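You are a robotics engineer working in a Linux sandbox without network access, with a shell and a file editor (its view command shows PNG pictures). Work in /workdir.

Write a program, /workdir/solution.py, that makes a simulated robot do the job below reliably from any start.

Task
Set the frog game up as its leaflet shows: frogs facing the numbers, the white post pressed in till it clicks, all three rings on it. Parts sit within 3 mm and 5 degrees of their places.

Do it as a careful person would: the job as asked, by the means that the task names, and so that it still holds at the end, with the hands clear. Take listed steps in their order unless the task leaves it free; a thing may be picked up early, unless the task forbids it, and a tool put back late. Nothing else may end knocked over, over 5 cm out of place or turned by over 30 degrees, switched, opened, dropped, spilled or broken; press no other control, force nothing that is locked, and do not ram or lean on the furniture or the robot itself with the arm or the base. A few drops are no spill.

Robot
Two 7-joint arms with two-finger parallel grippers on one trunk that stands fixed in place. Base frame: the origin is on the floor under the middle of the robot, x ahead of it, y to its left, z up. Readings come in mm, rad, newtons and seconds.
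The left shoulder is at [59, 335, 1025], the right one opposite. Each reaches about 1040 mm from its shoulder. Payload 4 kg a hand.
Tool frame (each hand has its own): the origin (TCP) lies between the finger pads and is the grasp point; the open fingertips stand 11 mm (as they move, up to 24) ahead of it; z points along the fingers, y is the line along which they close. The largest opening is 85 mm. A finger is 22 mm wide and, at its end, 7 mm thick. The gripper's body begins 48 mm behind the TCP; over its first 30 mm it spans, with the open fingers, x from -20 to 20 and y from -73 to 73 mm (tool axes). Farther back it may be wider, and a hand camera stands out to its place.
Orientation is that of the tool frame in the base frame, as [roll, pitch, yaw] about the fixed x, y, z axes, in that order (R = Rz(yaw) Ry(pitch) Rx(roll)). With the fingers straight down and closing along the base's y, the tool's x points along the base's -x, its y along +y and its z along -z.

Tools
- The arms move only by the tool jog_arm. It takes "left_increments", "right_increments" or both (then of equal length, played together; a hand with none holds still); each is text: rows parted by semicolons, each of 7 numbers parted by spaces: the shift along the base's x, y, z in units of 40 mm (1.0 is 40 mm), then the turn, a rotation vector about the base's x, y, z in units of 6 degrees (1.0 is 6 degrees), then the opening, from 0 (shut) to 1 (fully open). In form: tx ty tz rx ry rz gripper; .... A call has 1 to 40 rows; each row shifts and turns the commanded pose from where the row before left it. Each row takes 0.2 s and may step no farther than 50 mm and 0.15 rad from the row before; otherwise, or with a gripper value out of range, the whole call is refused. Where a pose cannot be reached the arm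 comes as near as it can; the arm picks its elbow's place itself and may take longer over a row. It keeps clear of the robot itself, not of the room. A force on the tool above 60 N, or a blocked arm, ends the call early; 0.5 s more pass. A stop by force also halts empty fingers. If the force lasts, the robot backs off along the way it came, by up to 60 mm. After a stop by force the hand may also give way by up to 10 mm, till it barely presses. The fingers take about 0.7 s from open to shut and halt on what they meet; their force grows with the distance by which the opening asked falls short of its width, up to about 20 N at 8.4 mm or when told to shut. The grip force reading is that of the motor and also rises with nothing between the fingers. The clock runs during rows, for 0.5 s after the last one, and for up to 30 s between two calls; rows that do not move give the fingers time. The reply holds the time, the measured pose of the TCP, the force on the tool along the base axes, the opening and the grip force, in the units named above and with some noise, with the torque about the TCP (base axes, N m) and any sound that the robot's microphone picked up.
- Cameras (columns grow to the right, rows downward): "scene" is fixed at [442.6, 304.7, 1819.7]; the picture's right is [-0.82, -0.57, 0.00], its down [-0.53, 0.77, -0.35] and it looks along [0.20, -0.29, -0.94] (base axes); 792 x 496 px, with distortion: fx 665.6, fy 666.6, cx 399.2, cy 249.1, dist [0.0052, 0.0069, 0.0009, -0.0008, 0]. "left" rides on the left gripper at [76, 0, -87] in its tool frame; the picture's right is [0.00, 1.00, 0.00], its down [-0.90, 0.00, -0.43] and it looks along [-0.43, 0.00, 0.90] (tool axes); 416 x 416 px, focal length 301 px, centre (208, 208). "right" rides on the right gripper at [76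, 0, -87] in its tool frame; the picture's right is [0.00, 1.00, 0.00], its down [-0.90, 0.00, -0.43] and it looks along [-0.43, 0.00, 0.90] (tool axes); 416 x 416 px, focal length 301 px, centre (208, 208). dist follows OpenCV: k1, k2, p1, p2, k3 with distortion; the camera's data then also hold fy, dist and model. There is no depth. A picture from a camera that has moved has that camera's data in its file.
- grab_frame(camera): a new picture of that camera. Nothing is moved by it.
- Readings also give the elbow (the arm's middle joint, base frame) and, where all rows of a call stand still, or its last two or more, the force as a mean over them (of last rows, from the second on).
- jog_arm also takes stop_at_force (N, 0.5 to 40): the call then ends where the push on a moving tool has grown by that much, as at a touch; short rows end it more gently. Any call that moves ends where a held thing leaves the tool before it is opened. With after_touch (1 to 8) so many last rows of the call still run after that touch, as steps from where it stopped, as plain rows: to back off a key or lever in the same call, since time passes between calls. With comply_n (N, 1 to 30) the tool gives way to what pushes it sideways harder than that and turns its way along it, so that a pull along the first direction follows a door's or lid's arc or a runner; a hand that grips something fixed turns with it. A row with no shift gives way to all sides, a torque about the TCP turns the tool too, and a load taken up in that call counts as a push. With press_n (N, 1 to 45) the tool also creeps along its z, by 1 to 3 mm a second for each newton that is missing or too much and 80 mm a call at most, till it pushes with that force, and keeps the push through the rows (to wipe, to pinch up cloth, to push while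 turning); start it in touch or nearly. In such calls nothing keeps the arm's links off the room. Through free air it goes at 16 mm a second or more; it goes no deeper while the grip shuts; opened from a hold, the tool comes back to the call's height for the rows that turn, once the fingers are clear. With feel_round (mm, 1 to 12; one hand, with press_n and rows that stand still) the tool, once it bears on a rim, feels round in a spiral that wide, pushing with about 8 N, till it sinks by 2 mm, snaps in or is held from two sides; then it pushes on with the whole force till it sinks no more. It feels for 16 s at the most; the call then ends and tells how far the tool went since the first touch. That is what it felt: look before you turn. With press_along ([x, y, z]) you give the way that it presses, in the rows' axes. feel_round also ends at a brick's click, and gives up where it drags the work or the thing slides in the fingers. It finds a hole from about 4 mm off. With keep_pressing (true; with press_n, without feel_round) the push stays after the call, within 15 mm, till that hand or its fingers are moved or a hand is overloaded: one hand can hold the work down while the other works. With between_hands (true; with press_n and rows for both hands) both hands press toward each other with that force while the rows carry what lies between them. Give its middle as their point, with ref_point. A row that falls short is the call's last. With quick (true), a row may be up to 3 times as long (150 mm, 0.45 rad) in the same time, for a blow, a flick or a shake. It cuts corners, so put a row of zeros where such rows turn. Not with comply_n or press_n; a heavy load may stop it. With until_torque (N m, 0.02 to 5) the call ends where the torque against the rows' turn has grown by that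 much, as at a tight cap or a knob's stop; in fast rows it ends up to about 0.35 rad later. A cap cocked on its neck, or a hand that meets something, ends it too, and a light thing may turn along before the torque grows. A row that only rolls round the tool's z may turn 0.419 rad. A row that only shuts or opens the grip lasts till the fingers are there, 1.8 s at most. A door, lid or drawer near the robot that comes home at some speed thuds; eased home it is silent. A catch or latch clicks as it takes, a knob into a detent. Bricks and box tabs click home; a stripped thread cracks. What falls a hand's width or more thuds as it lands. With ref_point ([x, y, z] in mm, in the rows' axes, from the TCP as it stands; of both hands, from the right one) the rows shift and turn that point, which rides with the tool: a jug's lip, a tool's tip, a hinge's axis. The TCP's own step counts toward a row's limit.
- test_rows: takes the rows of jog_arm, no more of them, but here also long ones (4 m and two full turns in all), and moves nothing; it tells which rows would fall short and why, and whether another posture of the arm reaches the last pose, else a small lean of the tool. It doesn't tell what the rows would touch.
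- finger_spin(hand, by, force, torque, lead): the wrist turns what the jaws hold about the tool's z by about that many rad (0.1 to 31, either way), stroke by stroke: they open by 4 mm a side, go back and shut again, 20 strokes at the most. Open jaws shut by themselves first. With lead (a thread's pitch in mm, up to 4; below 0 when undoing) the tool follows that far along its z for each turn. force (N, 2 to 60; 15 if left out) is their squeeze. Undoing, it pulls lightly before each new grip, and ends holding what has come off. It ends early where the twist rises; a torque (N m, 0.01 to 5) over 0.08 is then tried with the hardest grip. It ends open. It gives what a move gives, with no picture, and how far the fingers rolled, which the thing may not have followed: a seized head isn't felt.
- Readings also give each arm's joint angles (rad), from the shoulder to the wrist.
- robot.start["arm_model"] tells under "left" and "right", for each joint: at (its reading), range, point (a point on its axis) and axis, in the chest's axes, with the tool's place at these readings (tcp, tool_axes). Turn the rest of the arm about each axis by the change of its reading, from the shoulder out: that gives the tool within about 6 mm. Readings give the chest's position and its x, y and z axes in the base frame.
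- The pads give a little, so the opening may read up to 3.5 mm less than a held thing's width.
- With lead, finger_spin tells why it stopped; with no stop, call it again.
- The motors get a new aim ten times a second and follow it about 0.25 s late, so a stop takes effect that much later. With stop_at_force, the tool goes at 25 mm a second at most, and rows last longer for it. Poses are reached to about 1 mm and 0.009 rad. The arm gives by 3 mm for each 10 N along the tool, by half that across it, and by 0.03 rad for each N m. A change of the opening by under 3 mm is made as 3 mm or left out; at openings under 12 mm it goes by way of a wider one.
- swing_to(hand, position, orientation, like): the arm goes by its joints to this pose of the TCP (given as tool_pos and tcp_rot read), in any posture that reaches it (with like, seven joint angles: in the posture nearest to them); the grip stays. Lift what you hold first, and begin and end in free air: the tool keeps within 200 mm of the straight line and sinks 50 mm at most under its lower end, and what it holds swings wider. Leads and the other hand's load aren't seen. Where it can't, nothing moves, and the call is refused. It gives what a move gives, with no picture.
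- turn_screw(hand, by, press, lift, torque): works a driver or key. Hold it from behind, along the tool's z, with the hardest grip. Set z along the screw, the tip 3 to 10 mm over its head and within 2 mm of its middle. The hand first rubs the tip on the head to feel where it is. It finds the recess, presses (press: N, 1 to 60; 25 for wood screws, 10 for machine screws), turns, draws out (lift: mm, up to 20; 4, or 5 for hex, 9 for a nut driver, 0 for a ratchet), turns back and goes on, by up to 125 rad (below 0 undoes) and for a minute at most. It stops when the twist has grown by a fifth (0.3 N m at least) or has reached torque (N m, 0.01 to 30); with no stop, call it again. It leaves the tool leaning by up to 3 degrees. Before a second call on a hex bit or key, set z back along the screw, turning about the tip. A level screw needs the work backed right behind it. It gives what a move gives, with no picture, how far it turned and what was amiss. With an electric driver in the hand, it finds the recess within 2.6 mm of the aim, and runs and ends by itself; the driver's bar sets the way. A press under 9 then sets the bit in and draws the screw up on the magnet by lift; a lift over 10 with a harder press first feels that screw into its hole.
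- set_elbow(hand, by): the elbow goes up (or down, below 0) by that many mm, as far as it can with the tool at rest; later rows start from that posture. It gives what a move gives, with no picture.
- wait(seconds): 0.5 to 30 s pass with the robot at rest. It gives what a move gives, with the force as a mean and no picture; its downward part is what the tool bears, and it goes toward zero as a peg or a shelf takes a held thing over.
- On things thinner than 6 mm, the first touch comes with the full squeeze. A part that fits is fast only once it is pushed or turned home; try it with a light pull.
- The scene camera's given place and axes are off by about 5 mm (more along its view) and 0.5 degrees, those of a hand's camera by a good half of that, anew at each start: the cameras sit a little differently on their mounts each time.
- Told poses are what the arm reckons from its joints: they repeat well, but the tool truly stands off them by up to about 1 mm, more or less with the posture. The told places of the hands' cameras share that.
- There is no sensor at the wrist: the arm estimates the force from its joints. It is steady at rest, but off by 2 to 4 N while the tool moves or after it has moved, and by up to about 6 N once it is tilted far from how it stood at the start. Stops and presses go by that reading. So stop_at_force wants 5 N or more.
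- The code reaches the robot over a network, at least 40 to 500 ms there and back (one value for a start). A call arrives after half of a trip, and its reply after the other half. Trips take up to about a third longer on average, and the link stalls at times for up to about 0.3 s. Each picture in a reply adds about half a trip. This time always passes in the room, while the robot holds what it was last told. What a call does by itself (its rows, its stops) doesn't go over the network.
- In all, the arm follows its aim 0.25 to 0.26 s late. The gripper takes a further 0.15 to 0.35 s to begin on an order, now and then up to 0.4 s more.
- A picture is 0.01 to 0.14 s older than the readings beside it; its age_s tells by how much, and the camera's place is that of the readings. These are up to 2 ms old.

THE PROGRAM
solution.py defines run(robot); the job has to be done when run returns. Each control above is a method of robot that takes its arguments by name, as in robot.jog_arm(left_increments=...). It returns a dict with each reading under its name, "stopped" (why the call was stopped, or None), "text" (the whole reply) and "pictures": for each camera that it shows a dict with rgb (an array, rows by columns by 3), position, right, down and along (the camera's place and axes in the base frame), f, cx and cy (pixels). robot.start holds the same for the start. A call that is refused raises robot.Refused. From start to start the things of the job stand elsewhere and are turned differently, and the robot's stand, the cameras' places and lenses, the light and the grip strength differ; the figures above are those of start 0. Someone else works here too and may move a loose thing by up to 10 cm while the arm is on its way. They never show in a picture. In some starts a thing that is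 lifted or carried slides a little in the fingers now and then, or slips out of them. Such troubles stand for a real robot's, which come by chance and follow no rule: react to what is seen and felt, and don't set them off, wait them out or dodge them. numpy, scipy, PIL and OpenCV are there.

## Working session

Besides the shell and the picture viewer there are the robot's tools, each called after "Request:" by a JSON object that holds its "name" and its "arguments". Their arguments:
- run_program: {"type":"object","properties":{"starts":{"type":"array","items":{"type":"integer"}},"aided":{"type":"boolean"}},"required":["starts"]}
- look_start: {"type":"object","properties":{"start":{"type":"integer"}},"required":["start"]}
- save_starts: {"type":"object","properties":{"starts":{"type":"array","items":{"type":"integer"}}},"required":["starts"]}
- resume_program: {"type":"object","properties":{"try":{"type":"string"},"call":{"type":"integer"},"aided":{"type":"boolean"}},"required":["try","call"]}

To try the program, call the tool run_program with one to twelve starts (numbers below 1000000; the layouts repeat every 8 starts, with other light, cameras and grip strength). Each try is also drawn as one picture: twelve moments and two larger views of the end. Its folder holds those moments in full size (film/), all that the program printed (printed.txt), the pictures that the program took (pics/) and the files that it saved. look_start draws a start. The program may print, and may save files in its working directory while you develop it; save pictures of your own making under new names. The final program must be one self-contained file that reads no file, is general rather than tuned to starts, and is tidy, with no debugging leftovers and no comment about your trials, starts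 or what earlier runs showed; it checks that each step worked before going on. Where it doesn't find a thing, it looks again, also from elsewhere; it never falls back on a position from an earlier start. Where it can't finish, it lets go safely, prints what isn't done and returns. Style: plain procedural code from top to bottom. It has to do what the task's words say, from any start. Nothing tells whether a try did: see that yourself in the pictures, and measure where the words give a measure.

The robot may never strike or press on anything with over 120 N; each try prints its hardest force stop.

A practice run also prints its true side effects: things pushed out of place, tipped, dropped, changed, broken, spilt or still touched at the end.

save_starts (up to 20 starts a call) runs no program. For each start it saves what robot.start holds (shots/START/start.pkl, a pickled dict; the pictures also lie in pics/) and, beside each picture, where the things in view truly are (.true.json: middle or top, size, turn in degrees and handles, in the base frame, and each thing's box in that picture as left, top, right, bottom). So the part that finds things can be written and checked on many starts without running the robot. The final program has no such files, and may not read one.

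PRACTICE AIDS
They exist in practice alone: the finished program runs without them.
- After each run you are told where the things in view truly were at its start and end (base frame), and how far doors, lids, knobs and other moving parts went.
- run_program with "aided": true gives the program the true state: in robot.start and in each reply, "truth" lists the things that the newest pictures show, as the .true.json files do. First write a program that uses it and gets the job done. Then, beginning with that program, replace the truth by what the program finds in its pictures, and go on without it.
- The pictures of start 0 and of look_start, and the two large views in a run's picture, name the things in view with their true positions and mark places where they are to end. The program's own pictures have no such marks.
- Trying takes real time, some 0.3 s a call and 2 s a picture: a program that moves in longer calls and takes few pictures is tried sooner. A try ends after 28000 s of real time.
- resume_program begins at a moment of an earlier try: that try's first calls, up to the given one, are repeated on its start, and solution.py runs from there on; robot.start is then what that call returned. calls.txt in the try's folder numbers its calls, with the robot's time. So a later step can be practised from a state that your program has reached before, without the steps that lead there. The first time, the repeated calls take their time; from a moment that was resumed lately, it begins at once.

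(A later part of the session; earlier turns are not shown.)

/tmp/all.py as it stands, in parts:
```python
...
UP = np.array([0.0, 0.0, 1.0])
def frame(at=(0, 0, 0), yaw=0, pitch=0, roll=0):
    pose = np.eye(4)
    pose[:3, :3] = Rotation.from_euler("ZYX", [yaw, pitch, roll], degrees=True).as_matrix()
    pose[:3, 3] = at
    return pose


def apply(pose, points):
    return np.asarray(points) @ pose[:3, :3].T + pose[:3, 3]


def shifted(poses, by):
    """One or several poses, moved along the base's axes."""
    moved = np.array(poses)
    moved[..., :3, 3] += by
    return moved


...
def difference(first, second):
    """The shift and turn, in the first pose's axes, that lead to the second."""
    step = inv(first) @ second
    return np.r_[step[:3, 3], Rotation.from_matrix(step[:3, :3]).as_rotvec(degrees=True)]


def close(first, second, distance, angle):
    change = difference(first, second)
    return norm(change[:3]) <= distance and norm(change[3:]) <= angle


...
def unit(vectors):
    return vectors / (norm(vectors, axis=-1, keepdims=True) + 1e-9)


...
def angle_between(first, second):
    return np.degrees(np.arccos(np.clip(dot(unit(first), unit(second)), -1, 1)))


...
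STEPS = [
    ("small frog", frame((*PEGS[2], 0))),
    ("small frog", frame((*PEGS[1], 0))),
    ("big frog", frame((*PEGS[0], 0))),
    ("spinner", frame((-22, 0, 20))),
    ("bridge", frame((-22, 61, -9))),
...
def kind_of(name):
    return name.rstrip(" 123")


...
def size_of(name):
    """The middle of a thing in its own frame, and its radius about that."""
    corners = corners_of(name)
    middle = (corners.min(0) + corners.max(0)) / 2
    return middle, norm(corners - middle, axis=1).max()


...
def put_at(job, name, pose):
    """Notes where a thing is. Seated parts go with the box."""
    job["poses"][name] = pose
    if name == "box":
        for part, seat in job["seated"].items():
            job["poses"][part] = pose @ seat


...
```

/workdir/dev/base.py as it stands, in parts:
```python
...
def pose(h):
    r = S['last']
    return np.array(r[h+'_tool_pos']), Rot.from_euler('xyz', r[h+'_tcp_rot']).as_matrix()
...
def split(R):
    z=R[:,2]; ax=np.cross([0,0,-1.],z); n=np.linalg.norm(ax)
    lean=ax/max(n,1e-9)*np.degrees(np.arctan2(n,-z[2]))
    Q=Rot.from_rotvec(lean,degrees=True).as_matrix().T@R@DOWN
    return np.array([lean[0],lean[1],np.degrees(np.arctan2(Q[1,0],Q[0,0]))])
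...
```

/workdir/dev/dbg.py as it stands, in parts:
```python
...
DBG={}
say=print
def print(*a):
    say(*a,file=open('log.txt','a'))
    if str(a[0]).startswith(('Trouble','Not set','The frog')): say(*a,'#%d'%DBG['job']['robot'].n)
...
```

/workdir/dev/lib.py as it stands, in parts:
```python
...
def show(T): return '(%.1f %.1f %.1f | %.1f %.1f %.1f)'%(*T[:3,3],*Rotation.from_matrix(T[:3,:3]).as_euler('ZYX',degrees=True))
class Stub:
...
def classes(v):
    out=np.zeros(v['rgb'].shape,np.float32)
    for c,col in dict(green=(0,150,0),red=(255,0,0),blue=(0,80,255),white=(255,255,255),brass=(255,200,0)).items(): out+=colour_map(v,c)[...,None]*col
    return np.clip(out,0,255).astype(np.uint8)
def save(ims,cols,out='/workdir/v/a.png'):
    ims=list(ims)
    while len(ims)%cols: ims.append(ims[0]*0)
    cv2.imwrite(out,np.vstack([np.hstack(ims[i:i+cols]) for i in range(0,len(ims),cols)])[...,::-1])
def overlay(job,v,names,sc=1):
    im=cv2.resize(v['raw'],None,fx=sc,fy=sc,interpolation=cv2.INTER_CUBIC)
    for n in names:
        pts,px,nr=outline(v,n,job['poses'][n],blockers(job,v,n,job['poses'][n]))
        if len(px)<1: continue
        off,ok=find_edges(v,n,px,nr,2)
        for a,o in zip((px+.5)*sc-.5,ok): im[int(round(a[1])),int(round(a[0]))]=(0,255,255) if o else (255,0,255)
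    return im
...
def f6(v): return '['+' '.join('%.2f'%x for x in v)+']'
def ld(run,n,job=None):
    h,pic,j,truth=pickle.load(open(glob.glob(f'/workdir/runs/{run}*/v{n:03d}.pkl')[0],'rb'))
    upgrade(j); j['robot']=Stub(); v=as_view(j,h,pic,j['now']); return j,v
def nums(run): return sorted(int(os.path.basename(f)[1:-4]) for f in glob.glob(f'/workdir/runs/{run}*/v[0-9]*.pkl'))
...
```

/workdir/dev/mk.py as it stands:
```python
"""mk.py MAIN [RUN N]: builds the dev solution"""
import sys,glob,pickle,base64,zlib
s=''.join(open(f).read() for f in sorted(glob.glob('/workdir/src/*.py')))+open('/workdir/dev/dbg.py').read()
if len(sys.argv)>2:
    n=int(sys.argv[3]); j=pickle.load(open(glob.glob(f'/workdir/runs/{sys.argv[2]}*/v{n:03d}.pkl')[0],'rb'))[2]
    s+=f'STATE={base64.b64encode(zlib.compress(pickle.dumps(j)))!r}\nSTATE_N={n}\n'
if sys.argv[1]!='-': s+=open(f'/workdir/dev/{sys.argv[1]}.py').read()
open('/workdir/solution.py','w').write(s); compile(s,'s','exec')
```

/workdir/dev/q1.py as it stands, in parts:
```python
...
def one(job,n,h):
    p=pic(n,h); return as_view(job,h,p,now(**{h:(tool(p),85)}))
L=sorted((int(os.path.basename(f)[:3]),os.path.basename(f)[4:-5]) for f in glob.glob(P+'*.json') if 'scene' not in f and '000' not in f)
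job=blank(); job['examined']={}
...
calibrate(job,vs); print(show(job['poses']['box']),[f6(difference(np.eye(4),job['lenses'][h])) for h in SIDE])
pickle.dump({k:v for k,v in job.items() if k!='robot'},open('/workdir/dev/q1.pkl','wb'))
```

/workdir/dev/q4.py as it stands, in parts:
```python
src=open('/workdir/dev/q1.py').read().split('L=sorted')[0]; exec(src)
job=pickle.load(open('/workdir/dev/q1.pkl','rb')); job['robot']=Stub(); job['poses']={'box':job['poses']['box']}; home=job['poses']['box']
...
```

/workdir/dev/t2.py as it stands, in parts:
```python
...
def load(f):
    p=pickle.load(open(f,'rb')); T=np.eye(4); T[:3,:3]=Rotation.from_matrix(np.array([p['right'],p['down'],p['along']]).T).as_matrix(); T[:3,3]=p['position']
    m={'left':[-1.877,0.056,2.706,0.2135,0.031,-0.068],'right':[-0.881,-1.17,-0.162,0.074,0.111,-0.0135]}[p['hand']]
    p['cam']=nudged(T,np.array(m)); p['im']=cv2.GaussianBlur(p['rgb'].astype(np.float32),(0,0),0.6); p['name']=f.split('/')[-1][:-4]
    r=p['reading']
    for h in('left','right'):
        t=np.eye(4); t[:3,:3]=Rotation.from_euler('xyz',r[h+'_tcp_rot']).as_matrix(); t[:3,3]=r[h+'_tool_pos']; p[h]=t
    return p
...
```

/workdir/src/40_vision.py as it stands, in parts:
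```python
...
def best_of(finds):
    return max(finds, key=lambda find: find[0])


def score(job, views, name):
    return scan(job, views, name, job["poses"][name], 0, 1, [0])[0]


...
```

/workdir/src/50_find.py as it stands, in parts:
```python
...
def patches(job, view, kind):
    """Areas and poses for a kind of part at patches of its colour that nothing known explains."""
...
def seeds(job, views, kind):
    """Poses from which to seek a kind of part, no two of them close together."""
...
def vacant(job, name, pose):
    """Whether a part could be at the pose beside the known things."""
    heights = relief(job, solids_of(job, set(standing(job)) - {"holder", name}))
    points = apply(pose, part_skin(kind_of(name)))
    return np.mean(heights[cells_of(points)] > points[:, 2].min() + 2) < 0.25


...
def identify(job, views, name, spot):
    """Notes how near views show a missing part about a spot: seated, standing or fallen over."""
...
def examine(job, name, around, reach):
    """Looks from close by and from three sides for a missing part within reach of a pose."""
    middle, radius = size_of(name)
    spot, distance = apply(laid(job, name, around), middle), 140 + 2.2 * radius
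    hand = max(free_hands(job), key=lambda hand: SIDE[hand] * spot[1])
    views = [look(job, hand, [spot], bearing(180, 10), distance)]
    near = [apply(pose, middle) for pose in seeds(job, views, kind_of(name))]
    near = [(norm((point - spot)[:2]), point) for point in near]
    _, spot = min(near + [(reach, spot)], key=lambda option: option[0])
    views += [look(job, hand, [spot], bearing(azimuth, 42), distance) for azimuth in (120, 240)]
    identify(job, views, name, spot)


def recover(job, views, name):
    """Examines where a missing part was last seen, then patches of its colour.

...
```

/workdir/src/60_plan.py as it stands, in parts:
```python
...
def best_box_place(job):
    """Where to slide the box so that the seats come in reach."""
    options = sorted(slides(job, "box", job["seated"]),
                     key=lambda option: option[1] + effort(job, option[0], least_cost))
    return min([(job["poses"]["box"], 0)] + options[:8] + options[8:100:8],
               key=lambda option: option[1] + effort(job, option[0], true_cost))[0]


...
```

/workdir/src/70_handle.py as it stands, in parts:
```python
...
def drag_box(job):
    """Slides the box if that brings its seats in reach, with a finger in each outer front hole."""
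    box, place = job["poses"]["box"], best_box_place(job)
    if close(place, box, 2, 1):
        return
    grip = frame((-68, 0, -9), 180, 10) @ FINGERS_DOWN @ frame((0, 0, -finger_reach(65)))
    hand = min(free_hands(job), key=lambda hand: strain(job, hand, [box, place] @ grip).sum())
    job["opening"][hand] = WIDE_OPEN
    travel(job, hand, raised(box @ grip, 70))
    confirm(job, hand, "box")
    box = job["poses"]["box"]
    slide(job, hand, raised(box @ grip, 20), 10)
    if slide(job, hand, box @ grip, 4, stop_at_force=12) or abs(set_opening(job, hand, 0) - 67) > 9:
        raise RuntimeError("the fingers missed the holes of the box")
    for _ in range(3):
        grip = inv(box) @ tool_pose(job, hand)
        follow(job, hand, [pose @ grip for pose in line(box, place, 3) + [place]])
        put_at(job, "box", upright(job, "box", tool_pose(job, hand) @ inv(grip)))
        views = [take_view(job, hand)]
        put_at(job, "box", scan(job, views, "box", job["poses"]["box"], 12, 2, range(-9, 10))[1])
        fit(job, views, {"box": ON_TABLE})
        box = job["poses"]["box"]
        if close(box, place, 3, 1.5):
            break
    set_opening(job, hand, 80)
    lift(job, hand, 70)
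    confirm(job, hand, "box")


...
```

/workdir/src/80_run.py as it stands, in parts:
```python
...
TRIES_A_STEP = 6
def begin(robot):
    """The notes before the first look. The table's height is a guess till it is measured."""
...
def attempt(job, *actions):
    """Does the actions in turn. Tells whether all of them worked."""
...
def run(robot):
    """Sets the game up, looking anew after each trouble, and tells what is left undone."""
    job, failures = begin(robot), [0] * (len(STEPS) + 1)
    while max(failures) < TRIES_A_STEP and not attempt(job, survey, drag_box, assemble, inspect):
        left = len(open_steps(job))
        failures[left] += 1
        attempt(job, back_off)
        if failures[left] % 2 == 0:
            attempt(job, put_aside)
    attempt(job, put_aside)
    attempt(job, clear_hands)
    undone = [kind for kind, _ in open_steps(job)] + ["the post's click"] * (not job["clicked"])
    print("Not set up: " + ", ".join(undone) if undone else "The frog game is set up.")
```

View /workdir/v/a.png

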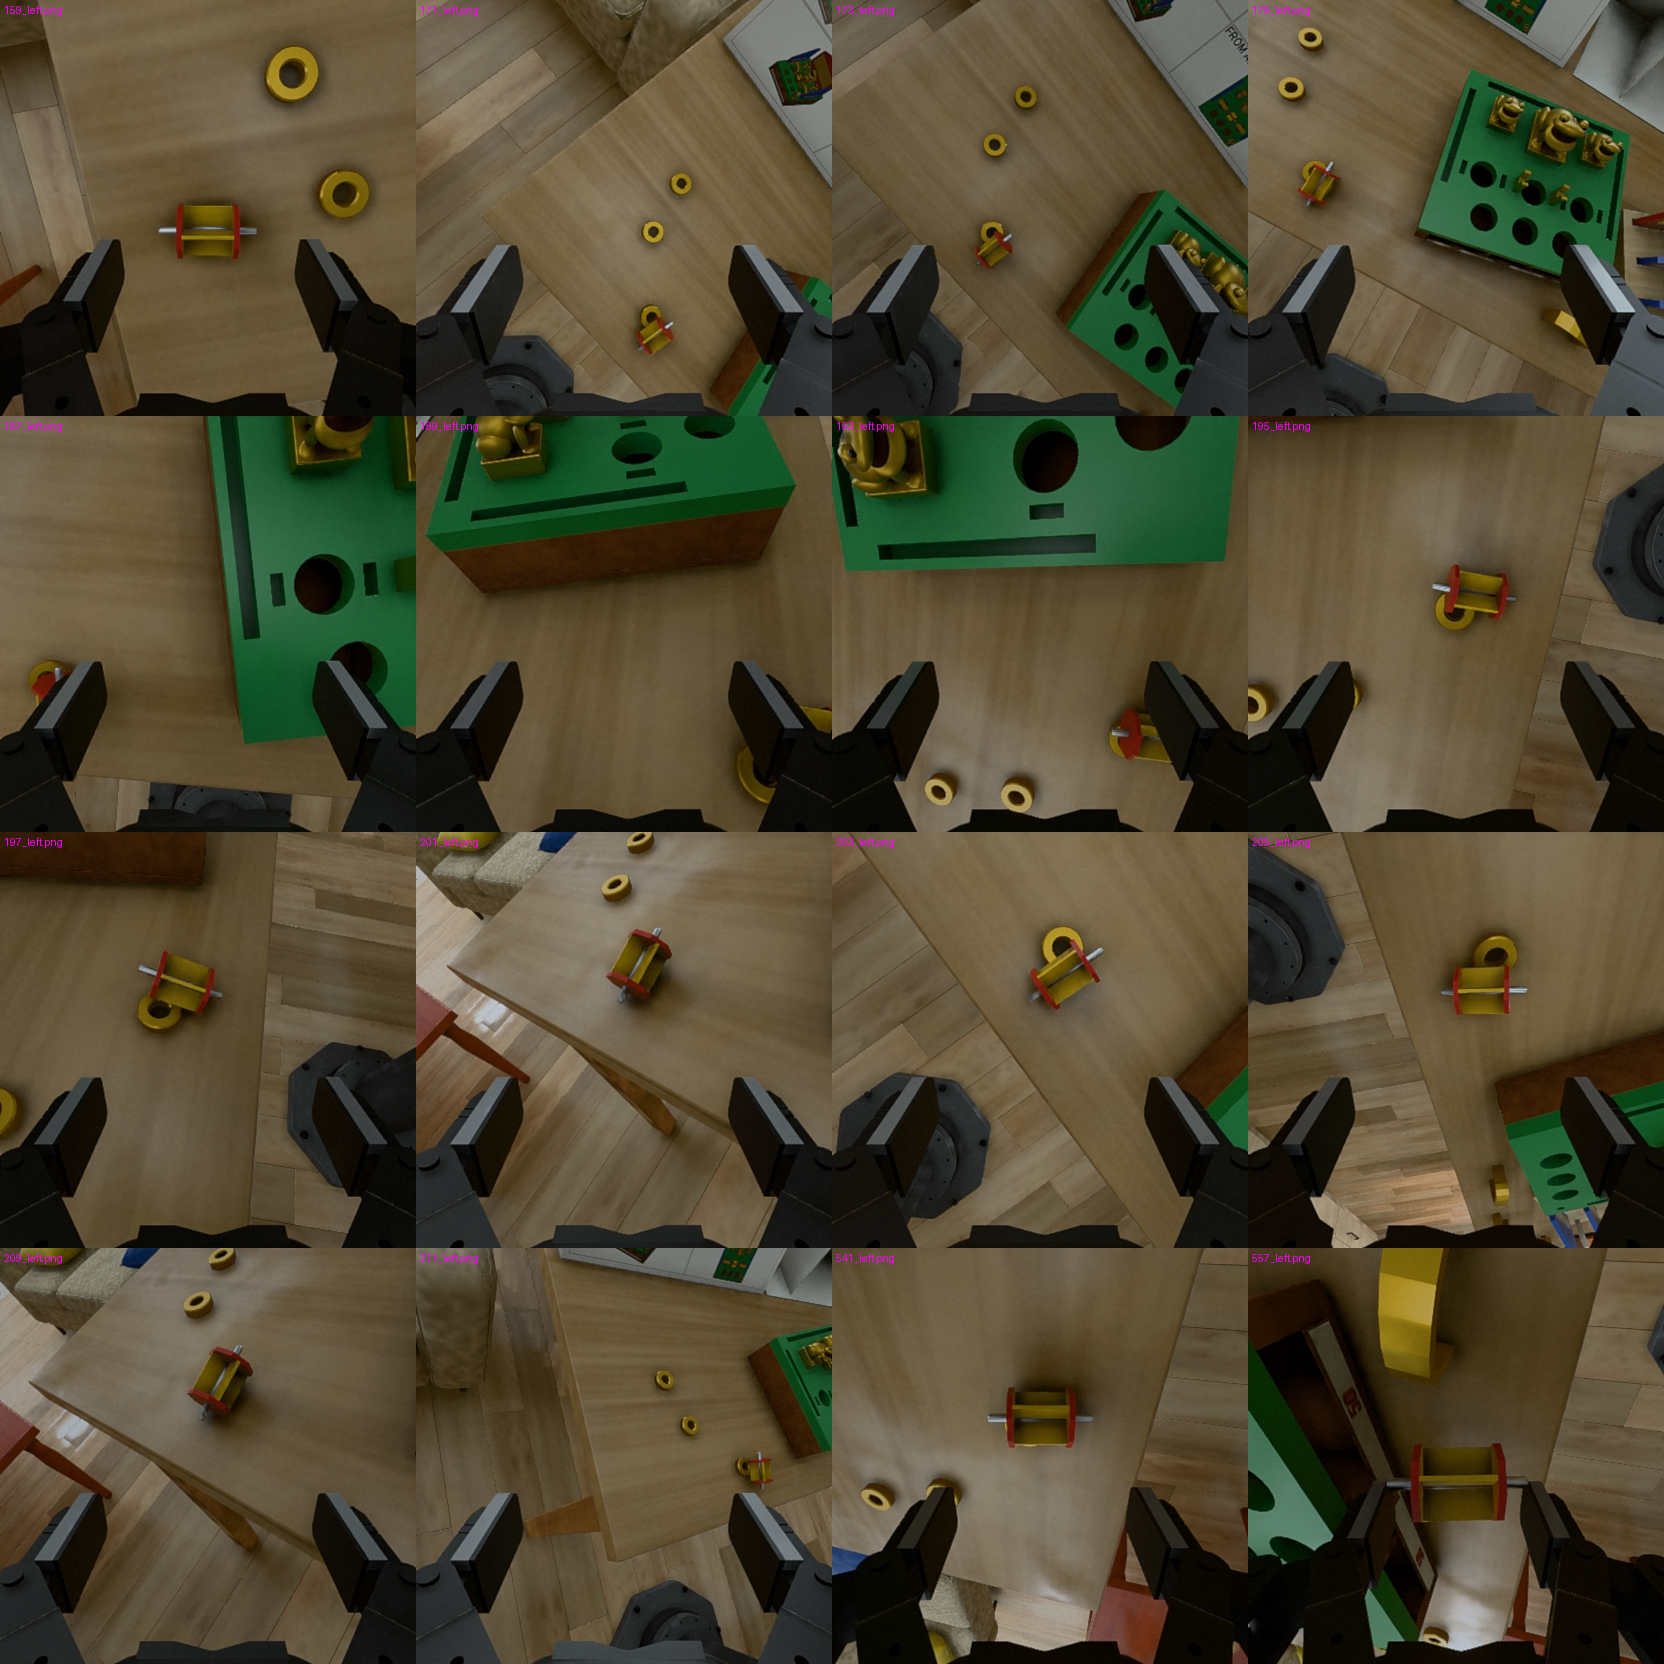

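```bash
cd /workdir; sed -n 178,186p src/50_find.py; sed -n 10,33p src/50_find.py; python dev/q1.py 040_start97 | tail -1; cat > dev/q5.py <<'E'
src=open('/workdir/dev/q1.py').read().split('L=sorted')[0]; exec(src)
job=pickle.load(open('/workdir/dev/q1.pkl','rb')); job['robot']=Stub()
put_at(job,'box',frame((675,-29,804),11))
for n,p in zip((1,2,3),((710,297),(638,274),(563,193))): put_at(job,'ring %d'%n,frame((*p,740)))
rf=refined
for trio in ((195,197,201),(203,205,209)):
    vs=[one(job,n,'left') for n in trio]
    sd=seeds(job,vs,'spinner'); spot=apply(sd[0],size_of('spinner')[0]); F=[]
    def refined(*a,**k):
        r=rf(*a,**k); F.append(r); return r
    identify(job,vs,'spinner',spot); v,p=best_of(F)
    print(trio,spot.round(),'%.2f'%v,show(p),'vacant',vacant(job,'spinner',p),'found','spinner' in job['poses']); job['poses'].pop('spinner',None)
E
python dev/q5.py 040_start97; grep -n "vacant(" src/*.py
```

```text
def vacant(job, name, pose):
    """Whether a part could be at the pose beside the known things."""
    heights = relief(job, solids_of(job, set(standing(job)) - {"holder", name}))
    points = apply(pose, part_skin(kind_of(name)))
    return np.mean(heights[cells_of(points)] > points[:, 2].min() + 2) < 0.25


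def ground(job, name, spot):
    """How high over the table the box or the holder is at a spot, if one of them is there."""
    for under in {"box", "holder"} & set(job["poses"]) - {name}:
        corners = facts(under)["solids"][0][0]
        if np.all(abs(apply(inv(job["poses"][under]), spot)[:2]) < corners.max(0)[:2]):
            return np.ptp(corners[:, 2])
    return 0


def upright(job, name, pose):
    """The pose, set level on what lies under it, or into the holder."""
    height = ground(job, name, pose[:3, 3])
    if "sunk" in facts(name) and (height == HOLDER_HEIGHT or "holder" not in job["poses"]):
        height = HOLDER_HEIGHT - facts(name)["sunk"]
    return frame((*pose[:2, 3], job["table"] + height + facts(name)["rest"]), heading(pose))


def laid(job, name, pose):
    """The pose, raised or lowered till the part touches what lies under it."""
    corners = apply(pose, corners_of(name))
    return raised(pose, job["table"] + ground(job, name, corners.mean(0)) - corners[:, 2].min())


@lru_cache(None)
(719.9 -14.3 804.1 | 21.4 0.1 0.1) ['[-1.15 3.83 -0.72 -0.33 0.11 -0.02]', '[-0.56 -3.09 4.24 0.22 -0.28 -0.05]']
(195, 197, 201) [579. 188. 755.] 0.12 (562.9 187.5 755.0 | 83.3 0.0 -0.0) vacant True found False
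(203, 205, 209) [579. 188. 755.] 0.14 (554.8 184.7 754.7 | 106.7 0.0 0.0) vacant True found False
src/50_find.py:144:        if shown and in_work_area(pose[:3, 3]) and vacant(job, name, pose):
src/50_find.py:157:                    and vacant(job, kind, pose) and has_bore(job, views, kind, pose)):
src/50_find.py:180:def vacant(job, name, pose):
src/50_find.py:295:    if value > least and vacant(job, name, pose) and has_bore(job, views, name, pose):
```

```bash
cd /workdir; cat >> dev/q5.py <<'E'
    print([('%.2f'%a,show(b)) for a,b in F[:6]])
    print([s[:3,3].round() for s in sd])
    job['poses']['spinner']=p; ims=globals().get('ims',[])+[overlay(job,v,['spinner','ring 3'],2)[100:600,200:700] for v in vs]+[cv2.resize(classes(v),None,fx=2,fy=2)[100:600,200:700] for v in vs[:0]]; job['poses'].pop('spinner')
save(ims+[cv2.resize(classes(v),None,fx=2,fy=2)[100:600,200:700] for v in vs],3)
E
python dev/q5.py 040_start97; sed -n 50,57p src/20_parts.py
```

```text
(195, 197, 201) [579. 188. 755.] 0.12 (562.9 187.5 755.0 | 83.3 0.0 -0.0) vacant True found False
[('0.12', '(562.9 187.5 755.0 | 83.3 0.0 -0.0)'), ('0.11', '(566.6 197.8 766.5 | -161.8 33.3 45.3)'), ('0.11', '(566.6 197.8 766.5 | 18.2 -33.3 134.7)'), ('0.11', '(566.7 197.6 766.7 | -43.0 35.4 -46.9)'), ('0.11', '(566.7 197.6 766.7 | 137.0 -35.4 -133.1)'), ('0.11', '(566.6 197.8 766.5 | 18.2 -33.3 -45.3)')]
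[array([579., 188., 755.]), array([533., 177., 755.]), array([569., 166., 755.])]
(203, 205, 209) [579. 188. 755.] 0.14 (554.8 184.7 754.7 | 106.7 0.0 0.0) vacant True found False
[('0.14', '(554.8 184.7 754.7 | 106.7 0.0 0.0)'), ('0.09', '(567.4 186.8 758.1 | -110.3 -42.2 -150.8)'), ('0.09', '(567.4 186.8 758.1 | 109.4 -40.3 -28.3)'), ('0.09', '(567.4 186.8 758.1 | 69.7 42.2 -29.2)'), ('0.09', '(567.4 186.8 758.1 | -70.6 40.3 -151.7)'), ('0.11', '(568.1 193.0 753.1 | -178.6 -15.9 1.4)')]
[array([579., 188., 755.]), array([534., 177., 755.]), array([568., 167., 755.])]
def spinner_solids():
    """Two red discs, the paddles between them and the axle."""
    pieces = [(16, -17, -14), (16, 14, 17), (13, -14, 14), (2.3, -28, 28)]
    return placed(frame(roll=90), [turned([(radius, start), (radius, end)], circle(8, 22.5))
                                   for radius, start, end in pieces])


def bridge_solids():
```

View /workdir/v/a.png

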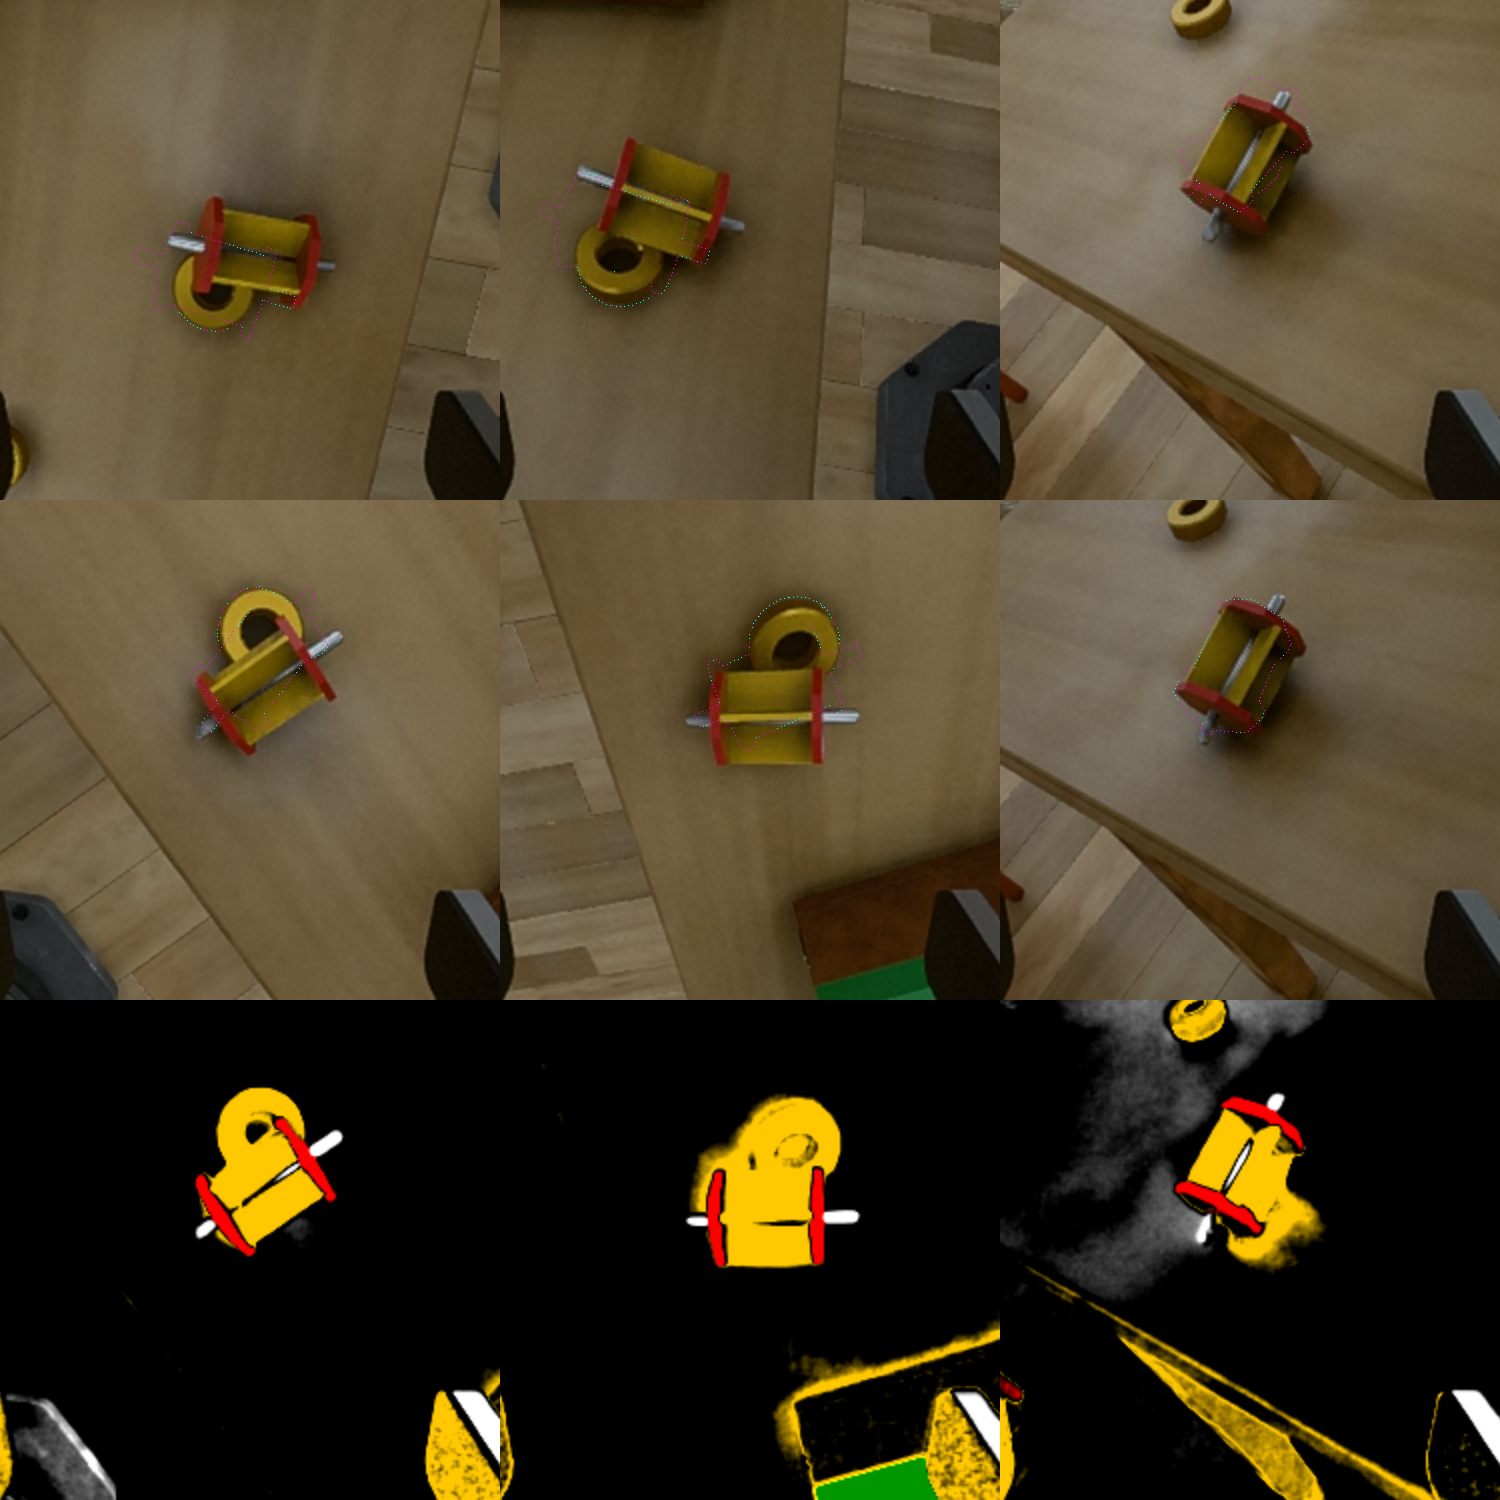

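```bash
cd /workdir; python - <<'E'
def edit(p,a,b):
    s=open(p).read(); assert s.count(a)==1,a; open(p,'w').write(s.replace(a,b))
edit('src/50_find.py','''    near = [apply(pose, middle) for pose in seeds(job, views, kind_of(name))]
    near = [(norm((point - spot)[:2]), point) for point in near]
''','''    near = np.array([apply(pose, middle) for pose in seeds(job, views, kind_of(name))])
    if name == "spinner":  # each of its two discs is a patch of its own
        near = [near[norm(near - point, axis=1) < 40].mean(0) for point in near]
    near = [(norm((point - spot)[:2]), point) for point in near]
''')
E
cat > dev/q6.py <<'E'
src=open('/workdir/dev/q1.py').read().split('L=sorted')[0]; exec(src)
job=pickle.load(open('/workdir/dev/q1.pkl','rb')); job['robot']=Stub()
put_at(job,'box',frame((675,-29,804),11))
for n,p in zip((1,2,3),((710,297),(638,274),(563,193))): put_at(job,'ring %d'%n,frame((*p,740)))
idf=identify
def identify(job,views,name,spot):
    idf(job,views,name,spot); print(spot.round(),*((show(job['poses'][name]),'%.2f'%score(job,views,name)) if name in job['poses'] else ('no',)))
for trio in ((187,189,193),(195,197,201),(203,205,209)):
  for at in ((579,188),(533,177)):
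    it=iter(trio); look=lambda job,h,*a:one(job,next(it),'left')
    examine(job,'spinner',frame((*at,755)),40); job['poses'].pop('spinner',None)
E
python dev/q6.py 040_start97; for r in 033_start56; do grep -n "^survey\|box" runs/$r/log.txt | cut -c1-110 | head -14; done
```

```text
[579. 188. 755.] (563.0 177.6 763.4 | -23.5 15.6 126.9) 0.38
[533. 177. 755.] no
[579. 188. 755.] no
[533. 177. 755.] no
[579. 188. 755.] no
[534. 177. 755.] no
4:  #33 fit box 0.52 [3.45 5.78 -2.58 -0.01 -0.01 0.96]; left[0.83 0.25 2.83 -0.09 -0.46 -0.52]; right[-3.82 2
9:survey #48 box 743 -3 801 6; red board 720 -276 743 4; blue board 1 616 -264 743 4; blue board 2 668 -260 74
10:  #51 forget box (742.8 -3.3 801.4 | 6.3 -0.1 0.1)
11:Trouble: the box is not where it was.
12:survey #67 red board 718 -282 743 4; blue board 1 612 -270 743 4; blue board 2 664 -266 743 4; holder 668 -
13:  #69 fit box 0.79 [-0.14 -0.38 0.22 0.03 0.00 -0.06]
14:  #74 fit box 0.87 [-0.02 -0.41 0.26 0.02 0.01 0.43]
15:  #77 fit box 0.79 [0.63 -0.52 0.08 0.03 0.01 -0.12]
18:  #89 fit box 0.76 [0.47 -0.47 -0.57 -0.00 -0.06 0.17]
21:  #89 fit small frog 2 0.70 [-0.05 -0.01 -0.47 -0.05 -0.27 0.15]; box 0.77 [-0.01 -0.01 -0.17 0.00 -0.13 -0
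22:  #93 fit box 0.64 [-1.42 -2.45 0.31 0.00 0.02 -0.10]
25:  #93 fit small frog 2 0.69 [0.04 0.05 -0.23 0.08 -0.24 0.03]; box 0.77 [0.24 -0.21 -0.39 -0.00 0.04 0.14]
29:  #99 fit box 0.61 [1.65 -0.89 0.19 0.05 -0.01 -0.31]
32:  #99 fit small frog 2 0.65 [-0.03 0.03 -0.01 0.02 0.04 -0.08]; box 0.77 [-0.15 -0.57 -0.42 -0.01 0.02 0.29
```

```bash
cd /workdir; cat > dev/q7.py <<'E'
src=open('/workdir/dev/q1.py').read().split('L=sorted')[0]; exec(src)
job=pickle.load(open('/workdir/dev/q1.pkl','rb')); job['robot']=Stub()
put_at(job,'box',frame((675,-29,804),11))
for n,p in zip((1,2,3),((710,297),(638,274),(563,193))): put_at(job,'ring %d'%n,frame((*p,740)))
print(size_of('spinner'))
for trio in ((187,189,193),(195,197,201),(203,205,209)):
    vs=[one(job,n,'left') for n in trio]
    for v in vs: print('  ',[(round(a),p[:3,3].round().tolist()) for a,p in patches(job,v,'spinner')])
    for spot in ((556,180,755),(550,177,755),(562,180,755)):
        t=time.time(); identify(job,vs,'spinner',np.array(spot,float)); print(trio,spot,*((show(job['poses']['spinner']),'axle tilt %.0f'%(90-angle_between(job['poses']['spinner'][:3,1],UP)),'%.2f'%score(job,vs,'spinner')) if 'spinner' in job['poses'] else ('no',)),'%.0fs'%(time.time()-t)); job['poses'].pop('spinner',None)
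E
python dev/q7.py 040_start97
```

```text
(array([ 0.0000000e+00,  0.0000000e+00, -8.8817842e-16]), np.float64(28.094305472817798))
   [(145, [712.0, 30.0, 819.0])]
   []
   [(146, [717.0, 32.0, 819.0])]
(187, 189, 193) (556, 180, 755) (551.9 176.3 759.7 | 77.8 33.0 -18.1) axle tilt -15 0.56 8s
(187, 189, 193) (550, 177, 755) (552.5 172.4 761.2 | 125.1 26.5 24.6) axle tilt 22 0.16 6s
(187, 189, 193) (562, 180, 755) (562.8 177.4 763.4 | -24.5 16.2 -52.8) axle tilt -50 0.38 7s
   [(130, [533.0, 177.0, 755.0])]
   [(127, [569.0, 166.0, 755.0]), (116, [535.0, 176.0, 755.0])]
   [(146, [579.0, 188.0, 755.0])]
(195, 197, 201) (556, 180, 755) (551.5 176.2 759.4 | 79.7 34.0 -17.0) axle tilt -14 0.49 8s
(195, 197, 201) (550, 177, 755) (551.7 176.5 759.4 | 77.6 37.1 -18.7) axle tilt -15 0.50 8s
(195, 197, 201) (562, 180, 755) (551.6 176.3 759.4 | 29.0 73.4 -61.3) axle tilt -15 0.48 7s
   [(123, [534.0, 177.0, 755.0])]
   [(115, [534.0, 176.0, 755.0]), (116, [568.0, 167.0, 755.0])]
   [(145, [579.0, 188.0, 755.0])]
(203, 205, 209) (556, 180, 755) (550.8 175.9 759.5 | -138.6 -71.8 49.7) axle tilt 14 0.49 8s
(203, 205, 209) (550, 177, 755) (550.8 175.9 759.4 | -70.5 54.2 23.9) axle tilt 14 0.49 8s
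(203, 205, 209) (562, 180, 755) (551.0 176.4 759.4 | -101.1 -35.0 -162.7) axle tilt -14 0.49 10s
```

```bash
cd /workdir; python - <<'E'
def edit(p,a,b):
    s=open(p).read(); assert s.count(a)==1,a; open(p,'w').write(s.replace(a,b))
edit('src/50_find.py','''    near = np.array([apply(pose, middle) for pose in seeds(job, views, kind_of(name))])
    if name == "spinner":  # each of its two discs is a patch of its own
        near = [near[norm(near - point, axis=1) < 40].mean(0) for point in near]
''','''    near = [apply(pose, middle) for pose in seeds(job, views, kind_of(name))]
''')
edit('src/50_find.py','''for azimuth in (120, 240)]
    identify(job, views, name, spot)
''','''for azimuth in (120, 240)]
    if name == "spinner":  # each of its two discs is a patch of its own
        discs = [pose[:3, 3] for view in views for _, pose in patches(job, view, name)]
        spot = np.mean([spot] + [disc for disc in discs if norm(disc - spot) < 50], 0)
    identify(job, views, name, spot)
''')
E
sed -i 's/for trio in ((187,189,193),/for trio in (/' dev/q6.py; python dev/q6.py 040_start97; grep -n "^survey" runs/033_start56/log.txt | sed 's/.*\(#[0-9]* \).*\(box [-0-9 ]*\).*/\1 \2/'; grep -n "first seen" src/*.py; grep -ln "spinner" runs/0[23]*/log.txt | xargs grep -H "identify spinner" | cut -c1-170
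```

```text
[559. 179. 755.] (551.7 176.4 759.4 | 28.3 73.3 -61.6) 0.49
[550. 177. 755.] (551.5 176.1 759.4 | 79.7 34.5 -17.0) 0.49
[559. 179. 755.] (551.0 176.2 759.4 | -101.1 -34.9 17.5) 0.49
[550. 177. 755.] (550.8 175.9 759.5 | -70.6 54.0 24.0) 0.49
#48  box 743 -3 801 6
#67  box 751 -47 801 7 
#165  box 712 -36 801 -17 
#211  box 714 -35 801 -17
#395  box 713 -32 801 -17 
src/50_find.py:392:        if not job["first seen"]:
src/50_find.py:396:            job["first seen"] = dict(job["poses"])
src/60_plan.py:170:    home = job["first seen"].get(name, start)
src/80_run.py:13:            "first seen": {}, "last seen": {}, "examined": {}}
runs/020_start25/log.txt:  #104 identify spinner [632. 353. 755.] -> (617.9 344.2 754.9 | 121.0 0.0 0.0) tilt 0 score 0.53 
runs/021_start30/log.txt:  #158 identify spinner [630.  33. 819.] -> no 0.20
runs/021_start30/log.txt:  #165 identify spinner [662. 185. 755.] -> (673.4 194.2 754.9 | 128.2 0.0 -0.0) tilt 0 score 0.49 
runs/022_start25/log.txt:  #109 identify spinner [632. 356. 755.] -> (618.6 346.9 754.9 | 125.2 0.0 -0.0) tilt 0 score 0.54 
runs/033_start56/log.txt:  #39 identify spinner [500. 450. 752.] -> no 0.10
runs/033_start56/log.txt:  #48 identify spinner [549. 127. 752.] -> (554.3 141.7 752.9 | 160.9 0.0 -0.0) tilt 0 score 0.37 
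runs/033_start57/log.txt:  #162 identify spinner [543. 398. 755.] -> (541.5 380.9 755.1 | -6.8 0.0 0.0) tilt 0 score 0.54 
```

```bash
cd /workdir; python - <<'E'
def edit(p,a,b):
    s=open(p).read(); assert s.count(a)==1,a; open(p,'w').write(s.replace(a,b))
edit('src/60_plan.py','''    """Where to slide the box so that the seats come in reach."""
''','''    """Where to slide the box: its seats in reach, and back if the work has pushed it too far."""
    home, box = job["first seen"]["box"], job["poses"]["box"]
    drifted = close(home, box, 65, 35) and not close(home, box, 48, 28)
''')
edit('src/60_plan.py','''min([(job["poses"]["box"], 0)] + options[:8]''','''min([(box, 10 * drifted)] + options[:8]''')
edit('src/70_handle.py','''    """Slides the box if that brings its seats in reach, with a finger in each outer front hole."""''','''    """Slides the box to its best place, with a finger in each outer front hole."""''')
edit('src/80_run.py','''    job, failures = begin(robot), [0] * (len(STEPS) + 1)
    while max(failures) < TRIES_A_STEP and not attempt(job, survey, drag_box, assemble, inspect):
''','''    job, failures = begin(robot), [0] * (len(STEPS) + 1)
    actions = survey, drag_box, assemble, drag_box, inspect
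    while max(failures) < TRIES_A_STEP and not attempt(job, *actions):
''')
E
cat > dev/q8.py <<'E'
exec(open('/workdir/dev/lib.py').read())
for run,n in (('020_start25',104),('021_start30',165),('022_start25',109),('033_start56',48),('033_start57',162)):
    N=[k for k in nums(run) if k<=n][-3:]; job,_=ld(run,N[-1]); vs=[ld(run,k)[1] for k in N]
    job['poses'].pop('spinner',None); it=iter(vs); look=lambda *a:next(it)
    sd=seeds(job,vs[:1],'spinner')
    examine(job,'spinner',sd[0],40); print(run,*((show(job['poses']['spinner']),'%.2f'%score(job,vs,'spinner')) if 'spinner' in job['poses'] else ('no',)))
E
python dev/q8.py
cat > dev/q9.py <<'E'
def assemble(job,f=assemble):
    f(job)
    if 'faked' not in DBG:
        DBG['faked']=1; H,B=job['first seen']['box'],job['poses']['box']; d=(H-B)[:3,3]*(1,1,0)
        job['first seen']['box']=shifted(H,unit(d)*(54-norm(d))); say('box',show(B),'real home',show(H),'fake home',show(job['first seen']['box']))
def inspect(job,f=inspect):
    say('before inspection',show(job['poses']['box']),'from fake home',f6(difference(job['first seen']['box'],job['poses']['box']))); f(job)
E
python dev/mk.py q9
```

```text
020_start25 (617.9 344.2 754.9 | 121.0 0.0 0.0) 0.53
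021_start30 (673.4 194.2 754.9 | 128.2 0.0 -0.0) 0.50
022_start25 (618.6 346.9 754.9 | 125.1 0.0 -0.0) 0.53
033_start56 (554.3 141.7 752.9 | 160.9 0.0 -0.0) 0.37
033_start57 (541.5 381.0 755.1 | 173.2 -0.0 -0.0) 0.54
```

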